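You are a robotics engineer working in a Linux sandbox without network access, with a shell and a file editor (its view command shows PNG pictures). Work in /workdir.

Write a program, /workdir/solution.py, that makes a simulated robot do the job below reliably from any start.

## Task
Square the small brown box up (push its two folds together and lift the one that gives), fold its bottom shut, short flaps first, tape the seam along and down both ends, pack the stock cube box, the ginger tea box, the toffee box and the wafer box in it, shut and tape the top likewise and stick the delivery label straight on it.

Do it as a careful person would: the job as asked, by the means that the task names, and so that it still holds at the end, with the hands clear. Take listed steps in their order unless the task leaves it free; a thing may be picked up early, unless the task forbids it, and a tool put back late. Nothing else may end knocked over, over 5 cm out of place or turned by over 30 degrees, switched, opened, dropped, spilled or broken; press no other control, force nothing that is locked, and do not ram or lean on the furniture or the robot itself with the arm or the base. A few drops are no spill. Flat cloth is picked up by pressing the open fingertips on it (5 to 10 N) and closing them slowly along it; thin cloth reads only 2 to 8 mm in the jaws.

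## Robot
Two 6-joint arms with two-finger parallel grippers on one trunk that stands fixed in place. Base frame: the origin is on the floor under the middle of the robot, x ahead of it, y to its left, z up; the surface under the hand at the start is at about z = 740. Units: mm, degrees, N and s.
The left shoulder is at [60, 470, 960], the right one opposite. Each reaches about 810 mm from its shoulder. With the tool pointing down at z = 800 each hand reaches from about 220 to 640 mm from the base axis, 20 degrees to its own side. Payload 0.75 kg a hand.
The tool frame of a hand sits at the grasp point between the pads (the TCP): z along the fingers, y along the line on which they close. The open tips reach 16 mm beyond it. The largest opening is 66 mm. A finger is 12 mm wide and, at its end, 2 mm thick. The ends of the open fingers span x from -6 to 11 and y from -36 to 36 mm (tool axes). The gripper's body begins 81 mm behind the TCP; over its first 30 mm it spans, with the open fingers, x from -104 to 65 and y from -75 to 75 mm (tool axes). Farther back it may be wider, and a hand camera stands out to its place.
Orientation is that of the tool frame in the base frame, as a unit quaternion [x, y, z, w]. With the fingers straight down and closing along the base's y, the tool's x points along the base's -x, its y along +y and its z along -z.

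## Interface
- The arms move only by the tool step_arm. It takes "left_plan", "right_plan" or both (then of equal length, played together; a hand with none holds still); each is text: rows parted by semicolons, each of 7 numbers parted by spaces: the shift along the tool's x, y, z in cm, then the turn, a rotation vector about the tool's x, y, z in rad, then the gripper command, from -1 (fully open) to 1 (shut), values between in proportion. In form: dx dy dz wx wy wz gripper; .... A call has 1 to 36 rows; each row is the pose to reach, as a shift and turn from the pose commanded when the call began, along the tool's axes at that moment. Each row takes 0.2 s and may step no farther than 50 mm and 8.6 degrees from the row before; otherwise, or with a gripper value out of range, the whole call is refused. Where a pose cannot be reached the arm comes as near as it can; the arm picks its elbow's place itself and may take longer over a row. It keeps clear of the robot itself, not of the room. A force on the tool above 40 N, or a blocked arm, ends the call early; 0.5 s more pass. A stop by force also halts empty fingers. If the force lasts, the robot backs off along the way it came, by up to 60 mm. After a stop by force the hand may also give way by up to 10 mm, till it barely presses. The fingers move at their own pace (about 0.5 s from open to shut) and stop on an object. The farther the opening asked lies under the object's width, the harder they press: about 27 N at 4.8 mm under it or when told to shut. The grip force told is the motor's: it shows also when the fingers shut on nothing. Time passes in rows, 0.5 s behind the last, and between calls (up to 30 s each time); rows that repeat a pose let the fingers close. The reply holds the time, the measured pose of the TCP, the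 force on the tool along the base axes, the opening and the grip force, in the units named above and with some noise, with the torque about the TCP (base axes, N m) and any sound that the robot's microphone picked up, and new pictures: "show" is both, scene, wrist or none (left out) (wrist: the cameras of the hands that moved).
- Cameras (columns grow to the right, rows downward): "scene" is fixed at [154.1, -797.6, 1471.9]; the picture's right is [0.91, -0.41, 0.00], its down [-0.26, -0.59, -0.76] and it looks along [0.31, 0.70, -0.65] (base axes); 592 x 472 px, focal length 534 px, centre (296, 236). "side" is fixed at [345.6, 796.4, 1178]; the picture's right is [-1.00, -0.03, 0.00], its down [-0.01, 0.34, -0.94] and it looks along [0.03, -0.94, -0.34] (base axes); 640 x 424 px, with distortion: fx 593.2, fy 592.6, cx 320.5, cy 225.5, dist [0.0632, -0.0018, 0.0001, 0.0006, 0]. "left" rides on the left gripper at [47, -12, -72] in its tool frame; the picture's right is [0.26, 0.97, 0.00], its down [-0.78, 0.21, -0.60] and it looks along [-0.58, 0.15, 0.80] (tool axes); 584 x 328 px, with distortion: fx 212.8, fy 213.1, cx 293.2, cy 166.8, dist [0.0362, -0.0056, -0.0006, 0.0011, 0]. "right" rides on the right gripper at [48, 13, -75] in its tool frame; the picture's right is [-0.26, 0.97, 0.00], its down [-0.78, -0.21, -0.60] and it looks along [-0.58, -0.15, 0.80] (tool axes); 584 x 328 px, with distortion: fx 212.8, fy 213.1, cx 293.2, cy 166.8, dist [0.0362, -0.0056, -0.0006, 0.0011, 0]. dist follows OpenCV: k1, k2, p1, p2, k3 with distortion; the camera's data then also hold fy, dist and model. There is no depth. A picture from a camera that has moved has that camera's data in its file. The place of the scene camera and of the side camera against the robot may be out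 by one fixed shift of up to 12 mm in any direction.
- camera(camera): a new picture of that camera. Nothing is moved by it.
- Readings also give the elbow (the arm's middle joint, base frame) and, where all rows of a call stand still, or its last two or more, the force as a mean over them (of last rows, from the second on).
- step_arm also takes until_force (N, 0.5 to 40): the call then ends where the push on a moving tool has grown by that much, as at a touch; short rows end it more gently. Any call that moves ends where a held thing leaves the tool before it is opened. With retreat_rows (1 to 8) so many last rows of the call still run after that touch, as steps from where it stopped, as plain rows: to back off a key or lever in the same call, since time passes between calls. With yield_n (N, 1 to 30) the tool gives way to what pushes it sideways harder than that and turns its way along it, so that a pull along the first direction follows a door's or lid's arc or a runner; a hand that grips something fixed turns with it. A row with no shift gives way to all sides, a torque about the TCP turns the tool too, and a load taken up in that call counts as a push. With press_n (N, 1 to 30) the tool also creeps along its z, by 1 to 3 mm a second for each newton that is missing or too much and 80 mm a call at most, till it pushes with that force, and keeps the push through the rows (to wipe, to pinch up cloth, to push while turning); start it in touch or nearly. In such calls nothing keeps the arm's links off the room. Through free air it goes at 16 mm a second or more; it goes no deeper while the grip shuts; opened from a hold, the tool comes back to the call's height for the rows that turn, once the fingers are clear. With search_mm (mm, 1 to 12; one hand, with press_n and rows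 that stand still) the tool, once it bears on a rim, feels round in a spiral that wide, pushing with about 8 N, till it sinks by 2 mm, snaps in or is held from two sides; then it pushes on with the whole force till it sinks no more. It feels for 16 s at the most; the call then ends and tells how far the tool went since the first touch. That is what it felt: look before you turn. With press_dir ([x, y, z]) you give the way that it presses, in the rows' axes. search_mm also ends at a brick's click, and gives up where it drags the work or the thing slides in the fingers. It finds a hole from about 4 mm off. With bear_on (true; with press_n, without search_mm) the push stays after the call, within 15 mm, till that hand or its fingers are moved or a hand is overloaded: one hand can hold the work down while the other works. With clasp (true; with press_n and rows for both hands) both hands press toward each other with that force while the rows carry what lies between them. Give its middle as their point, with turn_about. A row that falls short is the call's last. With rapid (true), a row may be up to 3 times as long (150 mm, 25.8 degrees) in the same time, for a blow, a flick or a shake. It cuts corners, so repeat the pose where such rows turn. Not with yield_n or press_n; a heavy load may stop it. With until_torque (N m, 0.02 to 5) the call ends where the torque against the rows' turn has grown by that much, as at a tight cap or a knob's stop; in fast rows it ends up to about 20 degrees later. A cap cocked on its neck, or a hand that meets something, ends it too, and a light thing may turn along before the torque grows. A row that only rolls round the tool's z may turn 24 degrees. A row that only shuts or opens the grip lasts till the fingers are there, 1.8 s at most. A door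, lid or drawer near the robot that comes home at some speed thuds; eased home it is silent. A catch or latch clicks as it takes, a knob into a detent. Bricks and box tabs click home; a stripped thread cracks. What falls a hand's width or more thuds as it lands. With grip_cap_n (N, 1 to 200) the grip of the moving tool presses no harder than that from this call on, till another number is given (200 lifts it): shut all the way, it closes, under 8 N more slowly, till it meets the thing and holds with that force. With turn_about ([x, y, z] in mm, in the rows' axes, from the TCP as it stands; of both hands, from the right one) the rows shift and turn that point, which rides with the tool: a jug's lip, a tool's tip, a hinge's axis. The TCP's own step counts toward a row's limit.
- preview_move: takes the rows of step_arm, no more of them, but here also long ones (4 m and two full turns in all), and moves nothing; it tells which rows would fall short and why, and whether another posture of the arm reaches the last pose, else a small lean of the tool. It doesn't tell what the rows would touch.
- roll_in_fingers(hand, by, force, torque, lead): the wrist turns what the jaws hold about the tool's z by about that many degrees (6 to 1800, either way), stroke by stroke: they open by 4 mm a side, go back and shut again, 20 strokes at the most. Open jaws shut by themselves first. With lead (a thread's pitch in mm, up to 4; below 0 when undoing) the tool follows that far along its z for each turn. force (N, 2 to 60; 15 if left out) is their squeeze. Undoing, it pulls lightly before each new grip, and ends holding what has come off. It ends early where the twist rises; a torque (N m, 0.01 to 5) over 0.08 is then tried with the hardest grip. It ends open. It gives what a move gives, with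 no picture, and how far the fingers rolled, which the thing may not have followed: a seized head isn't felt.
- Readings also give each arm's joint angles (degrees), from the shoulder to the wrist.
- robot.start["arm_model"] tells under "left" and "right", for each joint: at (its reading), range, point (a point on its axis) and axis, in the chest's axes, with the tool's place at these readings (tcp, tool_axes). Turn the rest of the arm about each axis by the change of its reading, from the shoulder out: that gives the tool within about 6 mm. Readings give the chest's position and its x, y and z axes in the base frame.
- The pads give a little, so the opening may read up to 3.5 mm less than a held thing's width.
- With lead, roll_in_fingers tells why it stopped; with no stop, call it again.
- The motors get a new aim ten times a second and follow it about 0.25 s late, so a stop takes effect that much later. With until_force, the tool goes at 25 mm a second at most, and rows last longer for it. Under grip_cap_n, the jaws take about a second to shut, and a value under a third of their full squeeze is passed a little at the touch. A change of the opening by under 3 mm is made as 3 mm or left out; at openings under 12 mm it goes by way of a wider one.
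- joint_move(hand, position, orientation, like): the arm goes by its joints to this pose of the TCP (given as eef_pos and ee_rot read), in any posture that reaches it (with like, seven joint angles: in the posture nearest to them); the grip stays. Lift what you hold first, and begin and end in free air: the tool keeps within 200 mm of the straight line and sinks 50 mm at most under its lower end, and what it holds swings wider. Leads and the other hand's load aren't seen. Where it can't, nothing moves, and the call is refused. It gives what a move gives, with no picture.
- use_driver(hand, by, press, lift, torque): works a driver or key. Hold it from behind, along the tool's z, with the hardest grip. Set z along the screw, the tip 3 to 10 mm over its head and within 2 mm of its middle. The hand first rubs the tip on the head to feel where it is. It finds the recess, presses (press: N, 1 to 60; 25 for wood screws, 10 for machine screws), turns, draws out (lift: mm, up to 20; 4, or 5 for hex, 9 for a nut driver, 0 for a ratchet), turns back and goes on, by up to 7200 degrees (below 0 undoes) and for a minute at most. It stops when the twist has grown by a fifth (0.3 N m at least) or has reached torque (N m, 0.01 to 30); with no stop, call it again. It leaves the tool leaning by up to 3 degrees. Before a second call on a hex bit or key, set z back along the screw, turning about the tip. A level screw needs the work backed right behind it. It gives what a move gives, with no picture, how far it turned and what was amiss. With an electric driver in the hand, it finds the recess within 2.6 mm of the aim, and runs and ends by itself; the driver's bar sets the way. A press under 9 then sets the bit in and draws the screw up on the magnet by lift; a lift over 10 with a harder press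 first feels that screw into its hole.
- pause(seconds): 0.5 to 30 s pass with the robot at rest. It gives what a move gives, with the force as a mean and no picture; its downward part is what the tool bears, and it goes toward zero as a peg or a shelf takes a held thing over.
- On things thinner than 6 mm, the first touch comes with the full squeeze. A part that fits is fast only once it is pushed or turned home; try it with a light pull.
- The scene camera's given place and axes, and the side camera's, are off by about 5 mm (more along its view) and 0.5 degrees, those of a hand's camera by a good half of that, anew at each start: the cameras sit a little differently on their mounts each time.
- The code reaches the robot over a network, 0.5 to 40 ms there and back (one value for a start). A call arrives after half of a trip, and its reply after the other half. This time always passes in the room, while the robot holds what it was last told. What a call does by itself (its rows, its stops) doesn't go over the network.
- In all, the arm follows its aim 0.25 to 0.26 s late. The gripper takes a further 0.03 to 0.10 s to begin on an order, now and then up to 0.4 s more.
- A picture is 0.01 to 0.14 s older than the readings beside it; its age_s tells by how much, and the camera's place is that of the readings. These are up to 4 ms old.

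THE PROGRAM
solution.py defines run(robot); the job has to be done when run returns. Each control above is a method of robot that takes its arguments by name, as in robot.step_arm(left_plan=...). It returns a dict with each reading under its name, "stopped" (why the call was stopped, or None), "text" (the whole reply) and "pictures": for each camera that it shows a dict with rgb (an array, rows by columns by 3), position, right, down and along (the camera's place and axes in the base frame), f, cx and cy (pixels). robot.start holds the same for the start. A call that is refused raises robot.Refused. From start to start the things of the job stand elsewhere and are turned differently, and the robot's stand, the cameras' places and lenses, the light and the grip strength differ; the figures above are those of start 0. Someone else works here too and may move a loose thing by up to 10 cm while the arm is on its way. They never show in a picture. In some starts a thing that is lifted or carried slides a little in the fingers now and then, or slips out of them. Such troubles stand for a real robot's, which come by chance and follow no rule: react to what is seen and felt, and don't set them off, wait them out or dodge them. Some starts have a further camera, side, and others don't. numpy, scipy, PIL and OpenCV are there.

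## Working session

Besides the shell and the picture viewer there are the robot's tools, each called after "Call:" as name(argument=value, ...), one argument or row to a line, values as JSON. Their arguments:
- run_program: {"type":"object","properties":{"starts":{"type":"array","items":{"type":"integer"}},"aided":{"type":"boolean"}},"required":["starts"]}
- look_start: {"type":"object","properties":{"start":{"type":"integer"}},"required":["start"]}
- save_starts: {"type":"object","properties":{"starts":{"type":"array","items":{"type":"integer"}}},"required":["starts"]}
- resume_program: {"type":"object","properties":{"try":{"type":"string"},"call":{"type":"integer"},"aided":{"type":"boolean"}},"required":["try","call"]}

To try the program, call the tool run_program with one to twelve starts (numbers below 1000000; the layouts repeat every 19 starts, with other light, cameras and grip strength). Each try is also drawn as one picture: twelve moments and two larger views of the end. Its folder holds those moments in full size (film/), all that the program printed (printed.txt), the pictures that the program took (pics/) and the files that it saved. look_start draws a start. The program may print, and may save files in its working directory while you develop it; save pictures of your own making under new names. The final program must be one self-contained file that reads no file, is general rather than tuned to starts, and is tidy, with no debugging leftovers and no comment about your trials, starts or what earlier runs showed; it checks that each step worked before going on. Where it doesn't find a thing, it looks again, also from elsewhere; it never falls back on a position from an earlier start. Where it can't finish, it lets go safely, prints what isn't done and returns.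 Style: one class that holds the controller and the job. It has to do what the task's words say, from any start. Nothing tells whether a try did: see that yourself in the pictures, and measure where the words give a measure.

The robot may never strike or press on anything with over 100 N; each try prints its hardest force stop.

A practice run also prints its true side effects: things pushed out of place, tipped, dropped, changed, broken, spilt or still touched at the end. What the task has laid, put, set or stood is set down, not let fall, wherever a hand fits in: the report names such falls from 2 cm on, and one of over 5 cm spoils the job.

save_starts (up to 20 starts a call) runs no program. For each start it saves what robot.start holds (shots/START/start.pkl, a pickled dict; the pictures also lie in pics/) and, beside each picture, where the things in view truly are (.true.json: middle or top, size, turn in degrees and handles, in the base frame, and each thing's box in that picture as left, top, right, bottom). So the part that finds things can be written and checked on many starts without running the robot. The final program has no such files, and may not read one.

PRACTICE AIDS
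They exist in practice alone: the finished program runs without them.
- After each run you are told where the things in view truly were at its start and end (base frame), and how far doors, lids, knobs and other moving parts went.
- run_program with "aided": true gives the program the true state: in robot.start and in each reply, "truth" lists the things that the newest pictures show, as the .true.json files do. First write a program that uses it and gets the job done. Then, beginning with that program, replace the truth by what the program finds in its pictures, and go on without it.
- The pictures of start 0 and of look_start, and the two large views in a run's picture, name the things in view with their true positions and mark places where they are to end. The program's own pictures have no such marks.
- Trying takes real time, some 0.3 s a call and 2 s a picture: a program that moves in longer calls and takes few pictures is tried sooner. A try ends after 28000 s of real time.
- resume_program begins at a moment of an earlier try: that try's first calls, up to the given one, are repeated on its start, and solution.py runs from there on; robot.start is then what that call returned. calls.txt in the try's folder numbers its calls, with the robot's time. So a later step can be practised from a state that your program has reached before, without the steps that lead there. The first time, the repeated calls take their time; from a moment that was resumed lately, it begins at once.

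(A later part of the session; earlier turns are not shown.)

```bash
cd /workdir && cat src/d_look.py src/e_find.py
```

```text
    # -------------------------------------------------------------- looking

    def viewpoints(self, hand, target, distance, slant, ignore=(), headings=(0, 360), below=-17, count=300):
        """Postures from which the hand's camera has a free sight of a point, so many degrees below its axis."""
        found, chance, solids = [], self.random.uniform, self.obstacles(ignore)
        theirs, sizes = self.balls(OTHER[hand], self.wanted[OTHER[hand]])
        for _ in range(count):
            along = lean(rot(UP, chance(*headings)) @ EX, chance(*slant))
            eye = target - chance(*distance) * along
            camera = pose(eye, rot(along, chance(0, 360)) @ axes(along, x=EX) @ rot(EX, below))
            postures = [q for q in self.postures(hand, camera @ inv(self.mount[hand]))
                        if self.ease(q[None]) > 10 and abs(q[4]) > .35]
            sight = np.linspace(eye, target - 70 * along, 12)
            if postures and (np.linalg.norm(sight[:, None] - theirs, axis=2) - sizes).min() > 30 \
                    and all(block_distance(sight, solid).min() > 15 for solid in solids):
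                found += postures
        found = np.reshape(found, (-1, 6))
        return found[(self.clearance(hand, found, opening=OPEN) > 35) & (found[:, 2] < 2.5)] if len(found) else found

    def picture(self, hand):
        """A view from a hand's camera: straightened, sorted by colour, with the arms marked as hiding it."""
        shot = self.call('camera', camera=hand)['pictures'][hand]
        view = dict(hand=hand, joints=self.joints(hand), focus=np.array([shot['f'], shot.get('fy', shot['f'])]),
                    centre=np.array([shot['cx'], shot['cy']]) - .5)
        lens = np.vstack([np.column_stack([np.diag(view['focus']), view['centre']]), UP])
        rgb = cv2.undistort(shot['rgb'], lens, np.array(shot.get('dist', [0] * 5), float)).astype(np.float32)
        colours = view['colours'] = classify(rgb, self.cast.setdefault(hand, colour_cast(rgb)), hand in self.dazzled)
        fingers = np.vstack([(FINGER + [0, self.reading[hand + '_width'] / 2, 0]) * [1, s, 1] for s in (1, -1)])
        fingers = outline(view, project(view, self.mount[hand], fingers), np.arange(len(fingers)).reshape(2, -1))[0]
        other, (height, width) = OTHER[hand], colours.shape
        centres, radii = self.balls(other, self.joints(other), held=np.zeros((0, 4)))
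        centres = apply(inv(self.camera(view)), centres[0])
        sight = rays(view, np.stack(np.meshgrid(np.arange(1.5, width, 4), np.arange(1.5, height, 4)), -1))
        beside = np.sqrt(np.abs((centres ** 2).sum(1) - np.maximum(sight @ centres.T, 0) ** 2)) - radii
        beside = cv2.resize(beside.min(-1), (width, height))
        plain = grown(~grown(~np.isin(colours, [COLOURS.index('grey'), COLOURS.index('dark')]) & (fingers == 0), 2), 3)
        vivid = np.isin(colours, [COLOURS.index(name) for name in ('yellow', 'green', 'red', 'blue')])
        hidden = ~vivid & ((fingers > 0) | (beside < -2)) | plain & (grown(fingers, 20) | (beside < 30))
        colours[hidden | grown(rgb.max(-1) == 0, 2)] = COLOURS.index('hidden')
        return dict(view, logs=np.log(cv2.GaussianBlur(rgb, (0, 0), 1) + 12),
                    layers=[*cv2.split(chroma(rgb, .4)), rgb[..., 1] / 500])

    def camera(self, view):
        return self.tool(view['hand'], view['joints']) @ self.mount[view['hand']]

    def shows(self, view, points, colours):
        """For each of some points, whether a view has one of these colours there."""
        pixels = project(view, self.camera(view), points).T[::-1]
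        found = map_coordinates(view['colours'], pixels, order=0, cval=COLOURS.index('hidden'))
        return np.isin(found, [COLOURS.index(colour) for colour in colours.split()])

    def drawn(self, views, model):
        """The pixels of a model's corners in each view, and for each look the rows of its shapes."""
        shapes = [shape for look in model for shape in model[look]]
        rows = iter(np.split(np.arange(sum(map(len, shapes))), np.cumsum([len(shape) for shape in shapes])))
        pixels = np.array([project(view, self.camera(view), np.vstack(shapes)) for view in views])
        return pixels, {look: [next(rows) for _ in model[look]] for look in model}

    def cover(self, views, model):
        """The sum of the evidence that a model covers."""
        pixels, groups = self.drawn(views, model)
        total = 0
        for (view, seen), look in itertools.product(zip(views, pixels), groups):
            mask = outline(view, seen, groups[look])[0]
            total += cv2.mean(evidence(view, look), mask)[0] * cv2.countNonZero(mask)
        return total

    def search(self, views, model, guesses, steps):
        """The parameters, climbed to from the best of some guesses, with which a model covers most evidence.

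        Those from the fifth on are the angles of flaps, which may hardly show: they change only for a clear gain.
        """
        def worth(x):
            return self.cover(views, model(x)) - np.minimum(40 * np.abs(x - guesses[0])[4:], 350).sum()
        results = []
        for score, x in sorted(((worth(x), x) for x in guesses), key=lambda r: -r[0])[:3]:
            for scale in (1, .5, .25, .12):
                before = None
                while before != score:
                    before = score
                    for step in np.vstack([np.diag(steps), -np.diag(steps)]) * scale:
                        trial = worth(x + step) if step.any() else score
                        if trial > score + 2:
                            score, x = trial, x + step
            results.append((score, np.array(x, float)))
        return max(results, key=lambda r: r[0])[1]

    def refine(self, views, model, x, spread, prior=None, widths=(10, 6, 3, 2)):
        """Fits a model's outline to the edges in the views.

        Gives its numbers, for each view how many edge points it hit and sought, and how unsure each number is.
        """
        prior = x if prior is None else prior
        for width in widths:
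            pixels, groups = self.drawn(views, model(x))
            slopes = np.stack([self.drawn(views, model(x + d))[0] - pixels for d in .01 * np.eye(len(x))], -1) / .01
            found = [(k, *edges(view, look, pixels[k], groups[look], width))
                     for k, view in enumerate(views) for look in groups]
            misses = np.concatenate([A @ pixels[k].ravel() - b for k, A, b, _ in found])
            J = np.vstack([A @ slopes[k].reshape(-1, len(x)) for k, A, _, _ in found])
            step, stiff = np.zeros(len(x)), (max(width / 3, 1) / np.array(spread, float)) ** 2
            for scale in (1, .5, .3, .25, .25):
                weighted = J.T / (1 + ((misses + J @ step) / (scale * width)) ** 2)
                step = -np.linalg.solve(weighted @ J + np.diag(stiff), weighted @ misses + stiff * (x - prior))
            x = x + step
        owners = np.concatenate([[k] * len(b) for k, _, b, _ in found]).astype(int)
        hits = np.bincount(owners, np.abs(misses + J @ step) < 1.5, len(views))
        sought = np.bincount([k for k, *_ in found], [sought for *_, sought in found])
        return x, hits, sought, np.sqrt(np.diag(np.linalg.inv(weighted @ J + np.diag(stiff))))

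    def blobs(self, views, look, height, low, high):
        """Where patches of a look lie at some height, within these bounds of x and y."""
        found = []
        for view in views:
            camera = self.camera(view)
            patches = cv2.erode((evidence(view, look) > 0).astype(np.uint8), None)
            _, _, stats, middles = cv2.connectedComponentsWithStats(patches)
            for sight in rays(view, middles[1:][stats[1:, 4] > 40]) @ camera[:3, :3].T:
                point = (camera[:3, 3] + sight * (height - camera[2, 3]) / min(sight[2], -.01))[:2]
                if (point > low).all() and (point < high).all():
                    found.append(point)
        return found

    # -------------------------------------------------------------- finding things

    def note(self, name, x):
        """Keeps what is known of a thing; the box is one thing in whichever stance."""
        self.known[name] = np.array(x, float)
        if name in STANCES:
            self.stance = name
        self.solids['box' if name in STANCES else name] = THINGS[name]['solids'](self.known[name])

    def fit(self, views, name, guesses, loosely=False):
        """A thing's numbers as some views show them, and whether its outline matches them well.

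        Fitted loosely, the box's flaps may be far from where they were.
        """
        model, spread = THINGS[name]['model'], np.array(THINGS[name]['spread'])
        x = self.search(views, model, guesses, np.r_[20, 20, 10, np.where(spread[3:] > (2 if loosely else 10), 24, 0)])
        x, hits, sought, doubt = self.refine(views, model, x, spread)
        return x, hits.sum() > max(.5 * sought.sum(), 12) and doubt[:3].max() < 2

    def spot(self, views, name, low, high, headings, extras=()):
        """Guesses at a thing's numbers, from the patches of its colour between two corners of the table."""
        patches = self.blobs(views, THINGS[name]['look'], THINGS[name]['height'], low, high)
        guesses = [np.r_[p, a, extras] for p in patches for a in headings]
        if name == 'tape gun':
            return [np.r_[apply(gun_pose(x), -ROLL - 34 * EY * (round(x[3]) == 1))[:2], x[2:]] for x in guesses]
        return guesses

    def see(self, hand, name, here=False, otherwise=None):
        """Finds a thing anew with a hand's camera: from where that is, if here, and else or then from elsewhere.

        For the box, otherwise gives the angles that some flaps have if they are not as they should be.
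        """
        kind, before, views, fallen = THINGS[name], self.known[name], [], name in self.dropped and not here
        x = before
        for attempt in range(4):
            wider = 60 * attempt + 140 * fallen
            if attempt or not here:
                if attempt > 1 and OTHER[hand] not in self.busy:
                    self.park(OTHER[hand])
                fan = 22 + 15 * attempt if name in BOX_HEIGHT else 180
                places = self.viewpoints(hand, np.r_[x[:2], kind['height']],
                                         np.add(kind['distance'], [140 * fallen, wider]),
                                         np.add(kind['slant'], [0, 5 * attempt]),
                                         ('box' if name in (*STANCES, 'label') else name,),
                                         heading(x[:2] - SHOULDER[hand][:2]) + np.array([-fan, fan]))
                places = [q for q in places if all(apart(self.tool(hand, q), self.tool(hand, view['joints']))[1] > 35
                                                   for view in views)]
                if not places:
                    continue
                self.opening[hand] = OPEN
                self.go_to_any(hand, places, 4 * (name in STANCES))
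            views = views[-1:] + [self.picture(hand)]
            turns = (0, 45, 90, 135) if name in GOODS else before[2] + np.arange(-20, 340 if fallen else 21, 20)
            area = before[:2] + np.array([[-1], [1]]) * (130 + wider + 100 * fallen)
            rests = range(kind['rests'] if attempt or fallen else 0) or [before[3:]]
            guesses = [before] + [guess for rest in rests for guess in self.spot(views, name, *area, turns, rest)]
            guesses += [with_flaps(guess, otherwise) for guess in guesses if otherwise]
            x, sure = self.fit(views, name, guesses, attempt > 1)
            if sure:
                self.note(name, x)
                return x
        raise RuntimeError('the %s is not to be seen' % ('box' if name in STANCES else name))

    def unmoved(self, hand, name):
        """Whether, seen from where a hand is, a thing still stands where it was found."""
        kind, before = THINGS[name], self.known[name]
        x, hits, sought, _ = self.refine([self.picture(hand)], kind['model'], before, np.minimum(kind['spread'], 4),
                                         widths=(16, 8, 4, 3))
        return hits[0] >= .3 * sought[0] - 3 and np.linalg.norm(x[:2] - before[:2]) < (16 if name in STANCES else 8)

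    def adjust(self, views, x, widths):
        """Fits the flat carton's place and the errors of both arms and their cameras to views of the carton."""
        def model(x):
            for hand, errors in zip(SIDE, x[3:].reshape(2, 15)):
                self.offset[hand], self.base[hand] = np.radians(errors[:6]), errors[6:9]
                turn = cv2.Rodrigues(np.radians(errors[12:]))[0]
                self.mount[hand] = shifted(MOUNT[hand], errors[9:12]) @ pose(R=turn)
            return flat_model(x)
        spread = [1e4] * 3 + [.8, .8, .8, 3, 3, 3, 12, 5, 5, 5, 4, 4, .3, .3, .3] * 2
        x, hits, sought, _ = self.refine(views, model, x, spread, np.r_[x[:3], np.zeros(30)], widths)
        model(x)
        return x, hits / np.maximum(sought, 1)

    def overview(self, shift):
        """Pictures of the whole table from both hands, high above it."""
        def above(hand, pitch):
            R = rot(EY, -pitch) @ rot(UP, -15 * SIDE[hand]) @ DOWN
            return pose([310 + 2 * pitch, 230 * SIDE[hand] - 100 + shift, 1110], R)
        views = []
        for hand in sorted(SIDE, key=lambda h: -self.arm_gap(h, self.postures(h, above(h, -5))[0])[0]):
            self.reach(hand, [above(hand, -5), above(hand, 15)])
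        for pitch in (-5, 15):
            self.move({hand: [above(hand, pitch)] * 2 for hand in SIDE})
            views += [self.picture(hand) for hand in SIDE]
        return views

    def tour(self, hand, target, count=7):
        """Pictures of a point from postures that differ as much as they can."""
        places = self.viewpoints(hand, target, (200, 430), (0, 55), ('unseen',), count=1200)
        chosen, views = [self.wanted[hand]], []
        for _ in range(min(count, len(places))):
            novelty = np.linalg.norm((places[:, None] - chosen) * [2, 2, 2, 1, 1.5, .7], axis=2).min(1)
            chosen.append(places[novelty.argmax()])
        chosen = chosen[1:]
        while chosen:
            self.travel(hand, chosen.pop(np.argmin([np.abs(q - self.wanted[hand]).sum() for q in chosen])))
            views.append(self.picture(hand))
        return views

    def table_edges(self, views):
        """How near to the robot and how far to the left the table top reaches."""
        grid = np.mgrid[150:700:5, -600:560:5, TABLE:TABLE + 1].reshape(3, -1).T
        top = grid[sum(self.shows(view, grid, 'table') - .6 * ~self.shows(view, grid, 'hidden') for view in views) > 0]
        return np.percentile(top[:, 0], 1), np.percentile(top[:, 1], 99)

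    def survey(self):
        """Calibrates both arms on the flat carton's outline, and finds everything on the table."""
        self.solids['unseen'] = [block(pose(), [STAND, -800, 700], [900, 600, 830]),
                                 block(pose(), [640, -800, 700], [900, 600, 1050])]
        views = self.overview(self.random.uniform(-60, 60) if self.cast else 0)
        guesses = self.spot(views, 'flat', (120, -600), (680, 100), range(-135, -40, 30))
        if not guesses:
            raise RuntimeError('the flat box is not to be seen')
        x = np.r_[self.search(views, flat_model, guesses, [24, 24, 12]), np.zeros(30)]
        x, _ = self.adjust(views, x, (40, 30, 20, 10, 5, 3))
        for hand in SIDE:
            self.park(OTHER[hand])
            views += self.tour(hand, apply(lying(x), [-60 * SIDE[hand], 0, 0]))
        x, shares = self.adjust(views, x, (30, 20, 10, 5, 3, 2, 2))
        if np.sort(shares)[2] < .35 - .04 * self.setbacks:
            raise RuntimeError('the pictures of the flat box do not agree')
        self.note('flat', x[:3])
        if self.dazzled == {'left'}:
            views[:4] = views[1:4:2] + self.overview(250)[1::2]
        self.table = self.table_edges(views[:4])
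        self.find_things(views)
        del self.solids['unseen']

    def find_things(self, views):
        """Finds the things round the carton: of the patches with a thing's colour, one that also has its outline."""
        areas = {'tape gun': ((200, -850), (780, -200), (-30, 0, 30, 60), 0),
                 'feeder': ((380, -150), (780, self.table[1]), (-30, 0, 30)),
                 'leaflet': ((550, -750), (1100, 250), (-30, 0, 30)),
                 **{name: ((170, -220), (740, 480), (0, 45, 90, 135), 0) for name in GOODS}}
        for name, area in areas.items():
            model = feeder_model if name == 'feeder' else THINGS[name]['model']
            guesses, fits = self.spot(views[:4], name, *area), []
            while guesses and len(fits) < 4 and not any(sure for _, sure in fits):
                rough = self.search(views[:4], model, guesses, np.r_[24, 24, 12, np.zeros(len(guesses[0]) - 3)])
                fits.append(self.fit(views, name, [rough]))
                guesses = [guess for guess in guesses if math.dist(guess[:2], rough[:2]) > 120 and name != 'leaflet']
            if fits:
                self.note(name, max(fits, key=lambda fit: fit[1])[0])
            elif name != 'leaflet':
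                raise RuntimeError('the %s is not to be seen' % name)
```

```bash
cd /workdir && cat src/c_ctrl.py
```

```text
# ------------------------------------------------------------------ the controller and the job
# A way is a list of tool poses, and a script gives one for each option (cost, ...). A way's merit grows with what the
# joints have to spare and with the room round the arm.

BEST, GOOD, WORST = 27, 8, -25
PACKING_GRIPS = [(pitch / 4 - 2, pitch, 0, side) for pitch in (8, 15) for side in (1, -1)]
SHIFTING_GRIPS = [(abs(pitch) / 8 + abs(roll) / 1.5, pitch, roll, side) for pitch in (0, 12, -12, 24, -24, 36)
                  for roll in (0, 9, -9, 17, -17, 23, -23, 28, -28) for side in (1, -1)]
LEVEL_GRIPS = [grip for grip in SHIFTING_GRIPS if abs(grip[2]) < 12]
GUN_LIFTS = [(abs(aside - 76) / 10 - turn / 8 + nearer / 15, aside, turn, nearer)
             for aside in (76, 60) for turn in (0, -20, -40, -50, -60) for nearer in (0, 50, 100)]


def least(merits):
    """The least of some merits; once one is hopeless, the rest are not worked out."""
    found = BEST
    for merit in merits:
        found = min(found, merit)
        if found < WORST:
            break
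    return found


def crossing(a, b):
    """The corners of a joint path from a to b. Where the wrist comes straight, no other joint moves."""
    if a[4] * b[4] >= 0:
        return [a, b]
    straight = a + (b - a) * a[4] / (a[4] - b[4])
    return [a, *[straight + np.sign(a[4]) * bend * np.eye(6)[4] for bend in (.16, .035, -.095, -.16)], b]


class Packer:
    """The two arms, what is known of the table, and the job."""

    def __init__(self, robot):
        self.robot = robot
        self.reading = robot.start
        self.random = np.random.default_rng(0)
        # Calibration: joint offsets, shift of the arm's base, pose of the camera on the hand.
        self.offset = {h: np.zeros(6) for h in SIDE}
        self.base = {h: np.zeros(3) for h in SIDE}
        self.mount = dict(MOUNT)
        self.cast = {}
        self.dazzled = {h for h in SIDE if np.percentile(robot.start['pictures'][h]['rgb'], 65) > 230}
        # Control: wanted joint readings, their last direction, a correction, and the pose last commanded.
        self.wanted = {h: self.joints(h) for h in SIDE}
        self.way = {h: np.zeros(6) for h in SIDE}
        self.trim = {h: np.zeros(6) for h in SIDE}
        self.load = {h: np.zeros(4) for h in SIDE}
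        self.command = {h: forward(h, q - lag(h, q, 0, self.load[h])) for h, q in self.wanted.items()}
        self.opening = {h: OPEN for h in SIDE}
        self.adrift = set()
        # The room: each thing's numbers and blocks, balls round what each hand holds, and the hands that are at work.
        self.known = {}
        self.stance = 'flat'
        self.table = None
        self.solids = {'stand': [block(pose(), [-200, -800, 700], [STAND, 800, 836])],
                       'shoulders': [block(pose(p), [-90, -90, -150], [ahead, 90, top])
                                     for p in SHOULDER.values() for ahead, top in ((80, 50), (108, -70))]}
        self.held = {h: np.zeros((0, 4)) for h in SIDE}
        self.holding = {}
        self.busy = set()
        self.heard = ''
        # The job: the places of box, gun and label, how gun and label are held, what is packed and what has fallen.
        self.bench = self.filling = self.gun_home = self.laid = self.grip = self.pinch = None
        self.seat = np.zeros(5)
        self.packed, self.dropped = {}, {}
        self.setbacks = 0

    # -------------------------------------------------------------- where the arms are

    def joints(self, hand):
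        return np.radians(np.delete(self.reading[hand + '_joint angles'], 2))

    def tool(self, hand, q):
        return shifted(forward(hand, q + self.offset[hand]), self.base[hand])

    def at(self, hand):
        return self.tool(hand, self.joints(hand))

    def aim(self, hand):
        return self.tool(hand, self.wanted[hand])

    def pressing(self, hand, direction):
        """How far a hand is held back from its aim: about 2 mm for each newton."""
        return (self.aim(hand) - self.at(hand))[:3, 3] @ direction

    def postures(self, hand, T):
        found = [q - self.offset[hand] for q in inverse(hand, shifted(T, -self.base[hand]))]
        return [q for q in found if (q > JOINT_LOW).all() and (q < JOINT_HIGH).all()]

    def balls(self, hand, path, opening=None, held=None):
        """Centres (postures x balls x 3) and radii of the balls round an arm, its hand and its load."""
        if opening is None:
            opening = self.reading[hand + '_width'] if hand in self.holding else self.opening[hand]
        points, _, R = chain(hand, np.atleast_2d(path) + self.offset[hand])
        points = points + self.base[hand]
        local = np.vstack([hand_balls(hand, opening), self.held[hand] if held is None else held])
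        share = np.linspace(.15, 1, 6)[:, None]
        fore = points[:, 4:5] + share * (points[:, 2:3] - points[:, 4:5])
        centres = points[:, 5:6] + local[:, :3] @ R.transpose(0, 2, 1)
        return np.concatenate([centres, fore], 1), np.r_[local[:, 3], [36] * 6]

    def obstacles(self, ignore=()):
        return [solid for name in self.solids if name not in ignore for solid in self.solids[name]]

    def arm_gap(self, hand, path):
        """For each posture, the distance to the other arm."""
        (centres, radii), (theirs, sizes) = self.balls(hand, path), self.balls(OTHER[hand], self.wanted[OTHER[hand]])
        square = (centres ** 2).sum(-1)[..., None] + (theirs[0] ** 2).sum(-1) - 2 * centres @ theirs[0].T
        return ((np.sqrt(np.maximum(square, 0)) - sizes).min(-1) - radii).min(1)

    def clearance(self, hand, path, ignore=(), opening=None, held=None):
        """For each posture, the least distance to the table, the things on it and the other arm."""
        centres, radii = self.balls(hand, path, opening, held)
        room = np.full(centres.shape[:2], 999.0) if 'table' in ignore else centres[..., 2] - TABLE
        for solid in self.obstacles(ignore):
            room = np.minimum(room, block_distance(centres, solid))
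        room = (room - radii).min(1)
        return room if 'arm' in ignore else np.minimum(room, self.arm_gap(hand, path) - 15)

    # -------------------------------------------------------------- planning

    def follow(self, hand, q, poses, counts):
        """The joint path from q along straight lines through poses, or None if the arm cannot follow."""
        path, start = [q], self.tool(hand, q)
        for T, count in zip(poses, counts):
            done, step = 0.0, 1 / count
            while done < 1 - 1e-9:
                found = self.postures(hand, between(start, T, min(1, done + step)))
                found = [f for f in found if np.abs(f - path[-1]).max() < .25]
                if found:
                    path.append(found[0])
                    done, step = done + step, min(2 * step, 1 / count)
                elif step * count > .2:
                    step /= 2
                else:
                    return None
            start = T

    @staticmethod
    def counts(start, poses, mm, deg):
        steps = [apart(A, B) for A, B in zip([start] + poses, poses)]
        return [max(1, math.ceil(max(far / mm, turn / deg))) for far, turn in steps]

    def ways(self, hand, poses):
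        """The joint paths, one for each posture of the wrist that can do it, through these poses."""
        counts = self.counts(poses[0], poses[1:], 30, 7)
        paths = [self.follow(hand, q, poses[1:], counts) for q in self.postures(hand, poses[0])]
        return [p for p in paths if p is not None]

    @staticmethod
    def ease(path):
        """Degrees to spare along a path: to the joint ends, a stretched elbow and a straight wrist."""
        return math.degrees(min((path - JOINT_LOW).min(), (JOINT_HIGH - path).min(), path[:, 2].min() - .4,
                                np.abs(path[:, 4]).min() + .05))

    def rate(self, hand, poses, ignore=(), opening=None, held=None, load=None):
        """The merit (BEST at most) of the best joint path through poses, and that path."""
        best = (-999, None)
        for path in self.ways(hand, poses):
            spare = STRENGTH - burden(hand, path, self.load[hand] if load is None else load)[:, 1].max()
            ease = min(self.ease(path), 10 * spare)
            room = self.clearance(hand, path, (*ignore, 'arm'), opening, held).min()
            merit = min(ease, 15) + min(room, 12) + 4 * min(ease - 4, 0) + 4 * min(room - 1, 0)
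            merit -= .3 * np.abs(path[0] - self.wanted[hand]).sum()
            best = max(best, (merit, path), key=lambda r: r[0])
        return best

    @staticmethod
    def best(options, merit):
        """Of options (cost, ...), the one whose merit less its cost is greatest, without its cost; and its merit."""
        score, found = -9999, (None, -999)
        for cost, *option in sorted(options, key=lambda o: o[0]):
            if score >= BEST - 2 - cost:
                break
            value = merit(*option)
            if value - cost > score:
                score, found = value - cost, (option, value)
        return found

    def choose(self, hand, script, options, ignore=(), opening=None):
        """The poses that a script gives for the best of its options, and their merit."""
        option, merit = self.best(options, lambda *o: self.rate(hand, script(*o), ignore, opening)[0])
        return script(*option), merit

    def route(self, hand, start, goal):
        """Corners of a joint path between two postures that keeps clear of everything and spares load and shoulder.

        What the hand holds stays over the table.
        """
        ends, scale = np.array([start, goal]), np.array([500, 500, 400, 200, 250, 120])
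        at_ends, margin = self.clearance(hand, ends), 22

        def length(a, b):
            return np.linalg.norm((a - b) * scale, axis=-1)

        def lever(path):
            return np.abs(np.cross(self.load[hand][:3], chain(hand, path)[2][:, 2])[:, 1]).max()

        def strain(path):
            return burden(hand, path, self.load[hand])[:, 1].max()

        def overhang(path):
            x, y, _ = chain(hand, path)[0][:, 5].T
            return max(self.table[0] + 45 - x.min(), y.max() + 45 - self.table[1], 0) if hand in self.holding else 0

        def free(a, b):
            path = np.vstack([np.linspace(c, d, int(length(c, d) / 12) + 2)
                              for c, d in itertools.pairwise(crossing(a, b))])
            if lever(path) > max(lever(ends) + 1, 16) or strain(path) > max(strain(ends) + .05, STRENGTH - 1) \
                    or overhang(path) > overhang(ends) + 3 + 30 * (22 - margin):
                return False
            needed = np.minimum((at_ends - 2 + margin / 150 * length(path[:, None], ends)).min(1), margin)
            return (self.clearance(hand, path) >= needed).all()

        if free(start, goal):
            return [start, goal]
        trees = [[[start]], [[goal]]]
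        for attempt in range(1600):
            mine, theirs, margin = trees[attempt % 2], trees[1 - attempt % 2], min(22, 28 - attempt / 70)
            branch = mine[self.random.integers(len(mine))]
            new = branch[-1] + self.random.uniform(0, .4) * (theirs[0][0] - branch[-1])
            new = new + (self.random.normal(size=6) - [0, 1, .5, 0, 0, 0]) * self.random.uniform(20, 110) / scale
            new = np.clip(new, np.maximum(JOINT_LOW, [-1, -.9, .5, -9, -9, -9]),
                          np.minimum(JOINT_HIGH, [1.8, 9, 2.7, 9, 9, 9]))
            if abs(new[4]) < .2 or not free(branch[-1], new):
                continue
            mine.append(branch + [new])
            nearest = min(theirs, key=lambda b: length(b[-1], new) * self.random.uniform(.6, 1))
            if free(new, nearest[-1]):
                corners = (mine[-1] + nearest[::-1])[::1 - 2 * (attempt % 2)]
                short = [0]
                while short[-1] < len(corners) - 1:
                    short.append(next(k for k in range(len(corners) - 1, short[-1], -1)
                                      if k == short[-1] + 1 or free(corners[short[-1]], corners[k])))
                return [corners[k] for k in short]
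        raise RuntimeError('the %s arm has no free way' % hand)

    # -------------------------------------------------------------- moving

    def call(self, control, **arguments):
        """Calls one of the robot's controls, and keeps its readings and what was heard."""
        reply = getattr(self.robot, control)(**arguments)
        if 'clock' in reply:
            self.reading = reply
        self.heard += ''.join(line for line in reply['text'].split('\n') if line.startswith('heard'))
        return reply

    def play(self, paths, **options):
        """Plays joint paths of equal length, aiming past sag and friction, and tells whether the arms kept to them.

        After a mere jolt it goes on.
        """
        first = stops = 0
        while first < len(next(iter(paths.values()))):
            plans = {hand + '_plan': self.rows(hand, path[first:first + 36]) for hand, path in paths.items()}
            reply = self.call('step_arm', **plans, **options)
            if not reply['stopped'] and 'out of reach' not in reply['text']:
                first, paths = first + 36, {hand: self.as_gone(hand, path) for hand, path in paths.items()}
                continue
            jolt = re.search(r'row (\d+).*(held thing left|passed its limit)', reply['text'])
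            first, stops = first + (int(jolt[1]) - 1 if jolt else 0), stops + 1
            harmless = jolt and stops < 3 and all(
                not self.lost(hand) and apart(self.at(hand), self.tool(hand, path[first]))[0] < 30
                for hand, path in paths.items())
            for hand in paths:
                q = self.wanted[hand] = self.joints(hand)
                self.command[hand] = forward(hand, q - .5 * lag(hand, q, 0, self.load[hand]))
                self.way[hand], self.trim[hand] = np.zeros(6), np.zeros(6)
            for hand in SIDE:
                self.anchor(hand)
            if not reply['stopped']:
                return False
            if not harmless:
                raise RuntimeError('a move was %s' % reply['stopped'])
        return True

    def as_gone(self, hand, path):
        """A nearly straight wrist may bend the other way instead of rolling round. Then the path goes on that way."""
        rolled = (self.joints(hand) - self.wanted[hand]) * [0, 0, 0, 1, 0, 1]
        if abs(rolled[3]) > np.pi / 2:
            bent = np.array([*path, self.wanted[hand]]) * [1, 1, 1, 1, -1, 1]
            *path, self.wanted[hand] = bent + np.pi * np.sign(rolled)
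        return path

    def anchor(self, hand):
        """Rows build on the last command, which a stop leaves in doubt: this sets it anew, if the robot allows it."""
        aim = self.wanted[hand] + self.trim[hand] - lag(hand, self.wanted[hand], self.way[hand], self.load[hand])
        T = forward(hand, aim)
        try:
            self.call('joint_move', hand=hand, like=np.insert(np.degrees(aim), 2, 0).tolist(),
                      position=T[:3, 3].tolist(), orientation=Rotation.from_matrix(T[:3, :3]).as_quat().tolist())
            self.command[hand] = T
            self.adrift.discard(hand)
        except self.robot.Refused:
            self.adrift.add(hand)

    def rows(self, hand, path):
        """The plan for step_arm that takes an arm along a joint path."""
        origin, rows = inv(self.command[hand]), []
        for q in path:
            self.way[hand] = np.clip(self.way[hand] + np.degrees(q - self.wanted[hand]) / .1, -1, 1)
            self.wanted[hand] = q
            self.trim[hand] = self.trim[hand] * (self.trim[hand] * self.way[hand] > 0)
            aim = forward(hand, q + self.trim[hand] - lag(hand, q, self.way[hand], self.load[hand]))
            far, turn = apart(self.command[hand], aim)
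            self.command[hand] = between(self.command[hand], aim, 1 / max(far / 49, turn / 8.4, 1))
            step = origin @ self.command[hand]
            gripper = 1 if hand in self.holding else 1 - 2 * self.opening[hand] / OPEN
            rows.append(' '.join('%.6f' % v for v in (*step[:3, 3] / 10, *rotvec(step[:3, :3]), gripper)))
        return ';'.join(rows)

    def move(self, targets, mm=24, deg=5, **options):
        """Moves hands along straight lines, each to a pose or through a list of poses, mm and deg a row."""
        targets = {h: [T] if isinstance(T, np.ndarray) else list(T) for h, T in targets.items()}
        counts = np.max([self.counts(self.aim(h), T, mm, deg) for h, T in targets.items()], 0)
        paths = {h: [self.wanted[h]] for h in targets}
        for leg, count in enumerate(counts):
            for count in (count, 2 * count, 4 * count):
                legs = {h: self.follow(h, paths[h][-1], [T[leg]], [count]) for h, T in targets.items()}
                if any(p is None for p in legs.values()):
                    raise RuntimeError('a move is out of reach')
                if len({len(p) for p in legs.values()}) == 1:
                    break
            for hand, path in legs.items():
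                paths[hand] += list(path[1:]) + [path[-1]] * (max(map(len, legs.values())) - len(path))
        if not self.play({h: p[1:] for h, p in paths.items()}, **options):
            raise RuntimeError('an arm could not follow')

    def travel(self, hand, goal, tries=3):
        """Takes an arm round whatever is in its way to a posture, more slowly if it carries something.

        With a load that would tip, the wrist changes sides where the forearm is level.
        """
        self.trim[hand], ends, path = np.zeros(6), [self.wanted[hand], goal], []
        pace = .65 if hand in self.holding else 1
        if self.load[hand][:3].any() and ends[0][4] * goal[4] < 0:
            ends[1:1] = [np.r_[.3, -.35, 2.15, np.sign(q[3:5]) * [1.57, .2], .5 - 1.57 * np.sign(q[3])] for q in ends]
        stops = [q for a, b in zip(ends[::2], ends[1::2]) for q in self.route(hand, a, b)]
        for a, b in [leg for pair in itertools.pairwise(stops) for leg in itertools.pairwise(crossing(*pair))]:
            poses = [forward(hand, q) for q in np.linspace(a, b, 13)]
            far, turn = 12 * np.max([apart(*pair) for pair in itertools.pairwise(poses)], 0)
            count = math.ceil(max(far / 36, turn / 6.8, np.abs(a - b).max() / .2, .5) / pace)
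            shares = (.3, *range(1, count), count - .3) if np.delete(a - b, 4).any() else ()
            path += [a + (b - a) * k / count for k in (*shares, count)]
        if not self.play({hand: path + [goal]}) or not np.allclose(self.wanted[hand], goal):
            if tries == 1:
                raise RuntimeError('the %s arm could not follow' % hand)
            self.travel(hand, goal, tries - 1)
        elif hand in self.adrift:
            self.anchor(hand)

    def go_to_any(self, hand, postures, plain=0):
        """Travels to the nearest of some postures; plain is how much it counts that the forearm is not rolled."""
        self.travel(hand, min(postures, key=lambda q: np.abs(q - self.wanted[hand]).sum() + plain * abs(q[3])))

    def park(self, hand):
        rest = pose([300, 450 * SIDE[hand], 1090], rot(EY, -25) @ DOWN)
        rests = [rest @ pose(R=rot(UP, roll)) for roll in range(0, 360, 45)]
        self.go_to_any(hand, [q for T in rests for q in self.postures(hand, T)])

    def reach(self, hand, poses, ignore=()):
        """Travels to the first of some poses, in the posture from which the rest are best followed."""
        merit, path = self.rate(hand, poses, ignore)
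        if merit < WORST:
            raise RuntimeError('the %s hand cannot get at its work' % hand)
        if OTHER[hand] not in self.busy and self.arm_gap(hand, path).min() < 50:
            self.park(OTHER[hand])
        self.travel(hand, path[0])

    def settle(self, *hands):
        """Makes up for what friction still holds the joints back."""
        for hand in hands:
            error = self.wanted[hand] - self.joints(hand)
            self.trim[hand] = self.trim[hand] + np.where(error * self.way[hand] > 0, error, 0)
        self.play({h: [self.wanted[h]] for h in hands})

    def bear(self, hand, force):
        """Lowers a hand till it bears down with this force, and gives how far. The arm is stiffer close in."""
        step = max(1.2, (np.linalg.norm((self.aim(hand)[:3, 3] - SHOULDER[hand])[:2]) / 300) ** 2)
        for count in range(1, 16):
            self.move({hand: shifted(self.aim(hand), -step * UP)})
            if self.reading[hand + '_contact_force'][2] > force:
                return count * step
        raise RuntimeError('the %s hand finds nothing to bear on' % hand)

    def jaws(self, hand, opening, rows=2, **options):
        """Opens or shuts a hand where it is, and gives the opening that it comes to."""
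        self.opening[hand] = opening
        self.play({hand: [self.wanted[hand]] * rows}, **options)
        return self.reading[hand + '_width']
```

```bash
cd /workdir && sed -n 1,400p src/g_job.py
```

```text
    # -------------------------------------------------------------- making the box

    def box(self):
        return box_pose(self.stance, self.known[self.stance])

    def squaring(self, x, ignore=()):
        """Both hands' ways for squaring a flat carton that lies at x, and their merit."""
        ignore = (*ignore, 'box', 'table')
        stops = [(heel / 3 + abs(slant - 30) / 2, heel, slant, side)
                 for heel in (0, 10) for slant in (30, 24, 36, 16) for side in (1, -1)]
        stop, left = self.choose('left', partial(squaring_stop, x), stops, ignore, 0)
        lifts = [(abs(y) / 10, (5.5, 4, 7)[self.setbacks % 3], y, side) for y in (0, -35, 35) for side in (1, -1)]
        lift, right = self.choose('right', partial(squaring_lift, x), lifts, ignore, OPEN)
        return {'left': stop, 'right': lift}, min(left, right)

    def standing(self, x, ignore=()):
        """The right hand's way for standing up a tube that lies at x, and its merit."""
        options = [(abs(along) / 5 + abs(abs(slant) - 20) / 8, along, slant, side)
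                   for along in (0, -25, 25) for slant in (-30, -15, 0, 15, 22, 30, 37) for side in (1, -1)]
        script = partial(standing_up, x, box_pose('inverted', self.bench - CREEP))
        return self.choose('right', script, options, (*ignore, 'box'), 50)

    def turning(self, x, filling, ignore=()):
        """Both hands' ways for turning the box over from x to where it is filled, and their merit."""
        def script(hand, turn, rolls):
            return turning_over(hand, box_pose('inverted', x), box_pose('upright', filling), turn, rolls[hand])
        options = [(abs(left - 100) / 8 + right / 3, turn, dict(left=left, right=right))
                   for turn in (1, -1) for left in (100, 75, 125, 150) for right in (0, 12)]
        return self.choose_both(script, options, (0, OPEN), ignore)

    def sliding(self, stance, x, place, ignore=()):
        """Both hands' ways for sliding the box from x to another place, and their merit."""
        def script(hand, along, pitches):
            return clasping(hand, stance, x, place, along, pitches[hand])
        options = [(abs(along) / 10 + (left + right - 18) / 4, along, dict(left=left, right=right))
                   for along in (0, -30, -60) for left in (9, 28) for right in (9, 28, 42)]
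        return self.choose_both(script, options, (OPEN, OPEN), ignore)

    def closing(self, B, ignore=()):
        """The left hand's way for holding the long flaps down, and its merit."""
        options = [((turn - 38) / 1.5, side, turn) for side in (1, -1) for turn in (38, 46, 54)]
        return self.choose('left', partial(holding_long, B), options, ('box', *ignore), OPEN)

    def folding_right(self, stance, x, flap, skew=0, ignore=()):
        script = partial(folding, box_pose(stance, x), hinge(flap, 0, skew), flap in (NEAR, FAR))
        slants = (0, -8, -16, -24, -32) if flap == RIGHT else (0, 8, -8)
        options = [(abs(slant) / 2, side, slant) for side in (1, -1) for slant in slants]
        return self.choose('right', script, options, ('box', *ignore), 0)

    def folding_left(self, stance, x, skew=0, ignore=()):
        script = partial(folding_level, box_pose(stance, x), hinge(LEFT, 0, skew))
        options = [(0, -10, 0), (5, -12, 7), (10, -20, 14), (15, -30, 20), (20, -45, 26)]
        return self.choose('left', script, options, ('box', *ignore), OPEN)

    def course(self, stance, x, grip, ignore=()):
        """The tool's way when it tapes a box that stands at x, and its merit."""
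        way = [taping(box_pose(stance, x), *step) @ grip
               for steps in taping_steps(stance, grip).values() for step in steps]
        return way, self.rate('right', way, ('box', 'tape gun', *ignore), 22, *gun_load(grip))[0]

    def sealing(self, stance, x, ignore=()):
        """The merits of the ways that tape a box at x, and that hold and fold its long flaps."""
        yield self.course(stance, x, gun_grip(11), ignore)[1]
        yield self.closing(box_pose(stance, x), ignore)[1] - 3
        yield self.folding_right(stance, x, RIGHT, 0, ignore)[1]
        yield self.folding_left(stance, x, 0, ignore)[1]

    def choose_places(self):
        """Chooses where the box is shut and where it is filled."""
        def for_filling(x):
            yield min(2 * gap(footprint(x), fixed), (x[0] - self.table[0]) / 2 - 25)
            yield self.turning(x, x, GOODS)[1] + 14

        def for_shutting(x):
            yield 2 * min(gap(footprint(x), fixed), gap(footprint(x - CREEP), fixed))
            yield (x[0] - self.table[0]) / 2 - 27
            yield from (merit + 11 for stance in ('upright', 'inverted') for merit in self.sealing(stance, x, GOODS))
            yield self.sliding('upright', self.filling, x, GOODS)[1] + 12
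            yield self.sliding('inverted', x, self.filling, GOODS)[1] + 12
        fixed = self.obstacles(('box', 'stand', 'shoulders', *GOODS))
        shifts = [(np.linalg.norm(shift) / 8, FILLING + shift)
                  for shift in itertools.product((0, -15, 15, 30), range(0, 91, 15), (0, 6, -6))]
        (self.filling,), _ = self.best(shifts, lambda x: least(for_filling(x)))
        shifts = [(np.linalg.norm(np.multiply(shift, [1, .7, 2])) / 10, BENCH + shift)
                  for shift in itertools.product((0, 10, -10, 20, 30), (0, -20, -40, -60, 20), (0, -3, -6, 3))]
        (self.bench,), _ = self.best(shifts, lambda x: least(for_shutting(x)))

    def choose_drag(self):
        """Where to press on the flat carton and how to draw it so that it can be squared and stood up.

        If no single pull does that, it is drawn toward the place that suits best.
        """
        def clearances(x, pull):
            yield 3 * (apply(lying(x), [[-140, -127, 0], [180, -127, 0]])[:, 0].min() - STAND - 8 * pull.any())
            if pull.any():
                yield 3 * (gap(flat_solids(x)[0], fixed) - min(room, 20)) + 30
                yield 3 * (x[0] - min(flat[0], self.table[0] + 105)) + 30

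        def merits(along, pull):
            x = dragged(flat, along, pull)
            yield from clearances(x, pull)
            yield self.standing(squared(x), GOODS)[1] + 6
            yield self.squaring(x, GOODS)[1] + (2 if pull.any() else 8)

        def nearness(along, pull):
            x = dragged(flat, along, pull)
            return min(0, *clearances(x, pull)) - np.linalg.norm((x - SQUARING) * [1, 1, 5]) / 4
        fixed, flat = self.obstacles(('box', 'stand', 'shoulders', *GOODS)), self.known['flat']
        room = gap(flat_solids(flat)[0], fixed)
        drags = [(4 + far / 20, along, rot(UP, toward) @ EX * far)
                 for along in (-130, 0, 130) for far in (40, 70, 100) for toward in range(0, 360, 45)]
        drag, merit = self.best([(0, 0, 0 * EX)] + drags, lambda *o: least(merits(*o)))
        return drag if merit > -12 else self.best(drags, nearness)[0]

    def make_room(self, place):
        """Moves the goods that are hard to grip, or in the way of box or left hand if it is squared at this place.

        After a setback it makes do with less room.
        """
        def free(name, x, margin):
            (solid,), margin = goods_solids(name, x), margin - 5 * self.setbacks
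            return gap(solid, areas) > margin and all((block_distance(c, solid) - r).min() > margin for c, r in lanes)

        def cleared(name):
            return any(self.shift_goods(name, [x for x in self.free_spots(name) if free(name, x, margin)])
                       for margin in (22, 12))
        areas = [footprint(self.bench - CREEP, 10), footprint(self.filling, 45), footprint(self.filling + 120 * EX, 45)]
        areas += flat_solids(place) if np.abs(place - self.known['flat']).max() > 1 else []
        plans = [self.squaring(place), self.sliding('upright', self.filling, self.bench, GOODS),
                 *[self.turning(x, self.filling, GOODS) for x in (self.bench, self.filling)]]
        paths = [self.rate('left', ways['left'], ('box', 'table', *GOODS), 0)[1] for ways, _ in plans]
        lanes = [self.balls('left', path, 0) for path in paths if path is not None]
        for name in sorted(GOODS, key=lambda name: -self.known[name][1]):
            self.draw_goods(name, partial(free, name, margin=18))
            if not (free(name, self.known[name], 9) or cleared(name)):
                if not (self.shift_goods(name, self.free_spots(name)) and cleared(name)):
                    raise RuntimeError('there is no free spot for the %s' % name)

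    def lay_out(self):
        """Clears the work place, and draws the flat carton to where both hands get at it."""
        self.choose_places()
        for _ in range(6):
            flat = self.see('right', 'flat')
            along, pull = self.choose_drag()
            self.make_room(dragged(flat, along, pull))
            if not pull.any():
                return
            self.drag('box', apply(lying(flat), [along, 0, 14]), pull, (0, 60, -60), 11)

    def square(self):
        """Pushes the flat carton's two folds together, lifts the right one as it gives, and bends the tube square."""
        self.lay_out()
        ways, _ = self.squaring(self.see('right', 'flat'))
        (stop, lift), inward = ways.values(), -lying(self.known['flat'])[:3, 0]
        self.together(ways, (0, OPEN), ('box', 'table'))
        if not self.unmoved('right', 'flat'):
            raise RuntimeError('the box has been moved')
        self.both(ways, 1, 1, 8)
        for harder in range(0, 21, 3):
            self.move({'right': shifted(lift[2], harder * inward)}, mm=3)
            if np.dot(self.reading['right_contact_force'], inward + UP / 3) < -13:
                break
        self.move({'right': [shifted(T, harder * share * inward) for T, share in zip(lift[3:7], (1, 1, .7, .3))]}, mm=4)
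        self.move({'right': lift[7:9]}, mm=8)
        self.move({'left': stop[2:5], 'right': lift[8:11]}, mm=6)
        self.move({'right': lift[11]}, mm=5)
        if self.pressing('right', -UP) < 2:
            raise RuntimeError('the fold has not risen')
        self.move({'left': stop[5:]}, mm=15)
        self.move({'right': lift[12:]}, mm=8)
        self.note('tube', squared(self.known['flat']))
        tube, views = self.see('right', 'tube'), [self.picture('right')]
        flat = self.search(views, flat_model, [self.known['flat']], [20, 20, 10])
        if abs(tube[3]) > 30 or self.cover(views, flat_model(flat)) > self.cover(views, THINGS['tube']['model'](tube)):
            self.note('flat', flat)
            raise RuntimeError('the box has sprung back')

    def stand_up(self):
        """Stands the tube on its top flaps, so that its bottom is up."""
        way, _ = self.standing(self.known['tube'])
        self.opening['right'] = OPEN
        self.park('left')
        self.reach('right', way, ('box',))
        self.move({'right': way[1]}, mm=12)
        if not 1 < self.jaws('right', 0) < 12:
            self.jaws('right', OPEN)
            raise RuntimeError('the fingers missed the flap')
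        self.move({'right': way[2:6]}, mm=12, deg=4)
        self.jaws('right', 50)
        self.move({'right': way[6]})
        self.note('inverted', np.r_[self.bench - CREEP, .7 * self.known['tube'][3], np.zeros(4)])
        self.see('right', 'inverted')

    def turn_over(self):
        """Turns the box over between both hands. Squeezing any harder, the left arm could not lift it."""
        if self.turning(self.see('right', 'inverted'), self.filling)[1] < 3:
            self.slide(self.filling)
        ways, _ = self.turning(self.known['inverted'], self.filling)
        self.together(ways, (0, OPEN))
        self.both(ways, 1, 1, 12)
        self.settle(*SIDE)
        for slack in (3, 1.5, 0):
            self.move({hand: back(way[2], slack) for hand, way in ways.items()}, mm=4)
            if np.linalg.norm(self.reading['left_contact_force']) > 20:
                break
        ways = {hand: [*way[:3], back(way[3], slack), *way[4:]] for hand, way in ways.items()}
        for first, last, mm in ((3, 16, 12), (17, 17, 5), (18, 19, 8)):
            self.both(ways, first, last, mm)
        self.note('inverted', np.r_[self.filling, self.known['inverted'][3:]])
        if self.taped(0, looks=1):
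            raise RuntimeError('the box has not turned over')
        self.note('upright', np.r_[self.filling, np.zeros(5)])

    def clasp(self, place):
        """Slides the box to a place between both hands, and tells whether they could get at it."""
        ways, merit = self.sliding(self.stance, self.known[self.stance], place)
        if merit > WORST:
            self.together(ways, (OPEN, OPEN))
            self.both(ways, 1, 1, 12)
            self.settle(*SIDE)
            self.both(ways, 2, 2, 4)
            self.both(ways, 3, 6, 7)
            self.note(self.stance, np.r_[place, self.known[self.stance][3:]])
        return merit > WORST

    def push(self, aside, turn):
        """Pushes the box to the left with the right hand, and tells whether that could get at it."""
        x = self.known[self.stance]
        place = np.r_[apply(lying(x), aside * EY)[:2], x[2] + turn, x[3:]]
        script = partial(clasping, 'right', self.stance, x, place, 0)
        way, merit = self.choose('right', script, [(0, 9), (5, 28), (8, 42)], ('box',), OPEN)
        if merit > WORST:
            self.opening['right'] = OPEN
            self.reach('right', way, ('box',))
            self.move({'right': way[1:]}, mm=7)
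            self.note(self.stance, place)
        return merit > WORST

    def tow(self, far):
        """Draws the box along its seam with the right hand, and tells whether that could get at it."""
        x = self.known[self.stance]
        script = partial(towing, self.box(), hinge(RIGHT, x[4 + RIGHT], x[3]), far)
        options = [(abs(slant) / 4, slant, side) for slant in (0, 15, -15) for side in (1, -1)]
        way, merit = self.choose('right', script, options, ('box',), 50)
        if merit > WORST:
            self.opening['right'] = 50
            self.reach('right', way, ('box',))
            self.move({'right': way[1]}, mm=12)
            self.jaws('right', 0)
            self.move({'right': way[2]}, mm=6)
            self.jaws('right', 50)
            self.move({'right': way[3]})
            self.note(self.stance, np.r_[apply(lying(x), far * EX)[:2], x[2:]])
        return merit > WORST

    def slide(self, place, within=18):
        """Brings the standing box to a place between both hands, which have to turn farther than it does.

        They hardly take it along its seam: that way it is towed, as long as a long flap stands.
        If it stands too far right for the left hand, the right one pushes it over.
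        """
        slack = 0
        for _ in range(5):
            x = self.known[self.stance]
            ahead, aside = (place - x[:3])[:2] @ lying(x)[:2, :2] * [x[4 + RIGHT] < 20, 1]
            across = max(abs(aside), 2.5 * abs(x[2] - place[2]))
            if max(abs(ahead), across) < within:
                return
            aim = place + [0, 0, slack * np.clip((place[2] - x[2]) / 3, -1, 1)]
            if abs(ahead) > across and self.tow(ahead):
                self.see('right', self.stance)
            elif self.clasp(aim):
                slack = min(abs(aim[2] - self.see('right', self.stance)[2]), 14)
            elif aside > within and self.push(aside, np.clip(place[2] - x[2], -aside / 5, aside / 5)):
                self.see('right', self.stance)
            else:
                return

    def bend_long_flaps(self, script, rest):
        """Bends both long flaps so that they rest at some angle. Only the left one shows in the box's outline."""
        options = [(0, 0), (8, -25), (16, -50)]
        ways, _ = self.choose_both(lambda hand, along: script(hand, self.box(), along), options, (OPEN, OPEN))
        self.together(ways, (OPEN, OPEN))
        self.both(ways, 1, 99, 7)
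        before = self.known['upright'][4 + LEFT]
        self.note_flaps({LEFT: rest, RIGHT: rest})
        self.see('right', 'upright', otherwise={LEFT: before})

    # -------------------------------------------------------------- packing

    def next_goods(self):
        """The first of the goods still to be packed that lies, or can be laid, where the right hand can take it."""
        for name in GOODS:
            if name not in self.packed.values():
                if self.handy(name, self.known[name]) > GOOD or \
                        self.shift_goods(name, [x for x in self.free_spots(name) if self.handy(name, x) > GOOD]):
                    return name
        raise RuntimeError('the right hand cannot get at the goods')

    def pack(self, count):
        """Packs one more of the goods, unless there are so many in the box."""
        def way_in(column, row, tilt, turn):
            end = packing(self.box(), half, column, row, tilt) @ pose(R=rot(UP, turn)) @ grip
            return [shifted(end, self.box()[:3, :3] @ [-x * column, -y * row, z])
                    for x, y, z in ((10, 25, 200), (2, 2, 35), (0, 0, 2))]
        if len(self.packed) >= count:
            return
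        self.see('right', 'upright')
        for farther in (5, 11):
            angle = self.known['upright'][4 + LEFT]
            if angle > -6:
                self.bend_long_flaps(partial(spreading, start=np.clip(angle, 0, 5) + farther), -25)
        name = self.next_goods()
        grip = self.lift_goods('right', name, PACKING_GRIPS)
        half = goods_solids(name, self.known[name])[0][1]
        options = [(abs(tilt - 15) / 2 - row + 40 * (column * (GOODS[name][1][2] - 35) < 0), column, row, tilt, turn)
                   for column, row in itertools.product((1, -1), repeat=2) if (column, row) not in self.packed
                   for tilt in (12, 15, 18, 21) for turn in (0, 180)]
        opening = min(2 * half[1] + 9, OPEN)
        (column, row, *rest), _ = self.best(options, lambda *o: self.rate('right', way_in(*o), ('table',), opening)[0])
        self.put('right', way_in(column, row, *rest), opening, 'upright')
        self.note(name, [*self.at('right')[:2, 3], *self.known[name][2:]])
        if not len(self.in_box(name)):
            self.dropped[name] = 'right'
            raise RuntimeError('the %s is not in the box' % name)
        self.packed[column, row] = name
        del self.solids[name]

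    def in_box(self, name):
        """The points in the box at which the right camera sees one of the goods. Shaded blue looks like the table."""
        grid = np.mgrid[-95:96:10, -55:56:10, -12:-11].reshape(3, -1).T
        colours = GOODS[name][0].replace('blue', 'blue table')
        found = grid[self.shows(self.picture('right'), apply(self.box(), grid), colours)]
        return found if len(found) > 6 else found[:0]

    def find_fallen(self):
        """Looks for whatever has slipped out of a hand: goods in the box and on the table, then the gun."""
        for name in set(self.dropped) & set(GOODS):
            inside = []
            if self.stance == 'upright':
                above = self.viewpoints('right', self.box()[:3, 3], (250, 330), (0, 12), ('box', name), below=0)
                self.go_to_any('right', above)
                inside = self.in_box(name)
            if len(inside):
                free = [place for place in itertools.product((1, -1), repeat=2) if place not in self.packed]
                self.packed[max(free, key=inside.mean(0)[:2].dot)] = name
                del self.solids[name]
            else:
                self.see(self.dropped[name], name)
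            del self.dropped[name]
        if self.dropped:
            self.find_gun()

    # -------------------------------------------------------------- shutting and taping

    def fold(self, flap):
        """Folds an upper flap with the right hand, which stays on it, and gives that hand's way."""
        x = self.known[self.stance]
        way, _ = self.folding_right(self.stance, x, flap, 0 if flap == RIGHT else x[3])
        self.opening['right'] = 0
        self.reach('right', way, ('box',))
        self.move({'right': way[1]}, mm=15)
        self.move({'right': way[2:]}, mm=7)
        return way

    def note_flaps(self, angles):
        self.note(self.stance, with_flaps(self.known[self.stance], angles))

    def fold_short_flaps(self):
        """Folds each short flap past level. If it pushes the box away instead, it is folded again after the other."""
        lowest = self.known[self.stance][[4 + LEFT, 4 + RIGHT]].min()
        if lowest < -12:
            self.bend_long_flaps(partial(raising, start=lowest), 5)
        for flap in (NEAR, FAR, NEAR, FAR):
            if self.known[self.stance][4 + flap] < 52:
                self.slide(self.bench - CREEP * (self.known[self.stance][3] > 7), 24)
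                before, way = self.box(), self.fold(flap)
                self.move({'right': [way[-3], shifted(way[-3], 100 * UP)]})
                self.note_flaps({flap: 68})
                self.see('right', self.stance, otherwise={flap: 10})
                if apart(before, self.box())[0] > 26:
                    self.note_flaps({flap: 20})
        if self.known[self.stance][[4 + NEAR, 4 + FAR]].min() < 45:
            raise RuntimeError('the short flaps do not stay folded')

    def line_up(self, within):
        """Slides the box to where it is shut, the more exactly the worse the arms get at it where it stands."""
        merit = least(self.sealing(self.stance, self.known[self.stance])) - 10 * self.setbacks
        self.slide(self.bench, within if merit > 3 else 15 if merit > -10 else 9)

    def fold_in(self):
        """Folds the short upper flaps, and the left one over them so that it keeps them down."""
        self.fold_short_flaps()
        self.line_up(22)
        x = self.known[self.stance]
        fold, hold = self.folding_left(self.stance, x, x[3])[0], holding_short(self.box())
        self.together({'left': fold, 'right': hold}, (OPEN, OPEN))
        self.move({'right': hold[1]})
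        self.move({'right': hold[2:]}, mm=6, deg=3)
```

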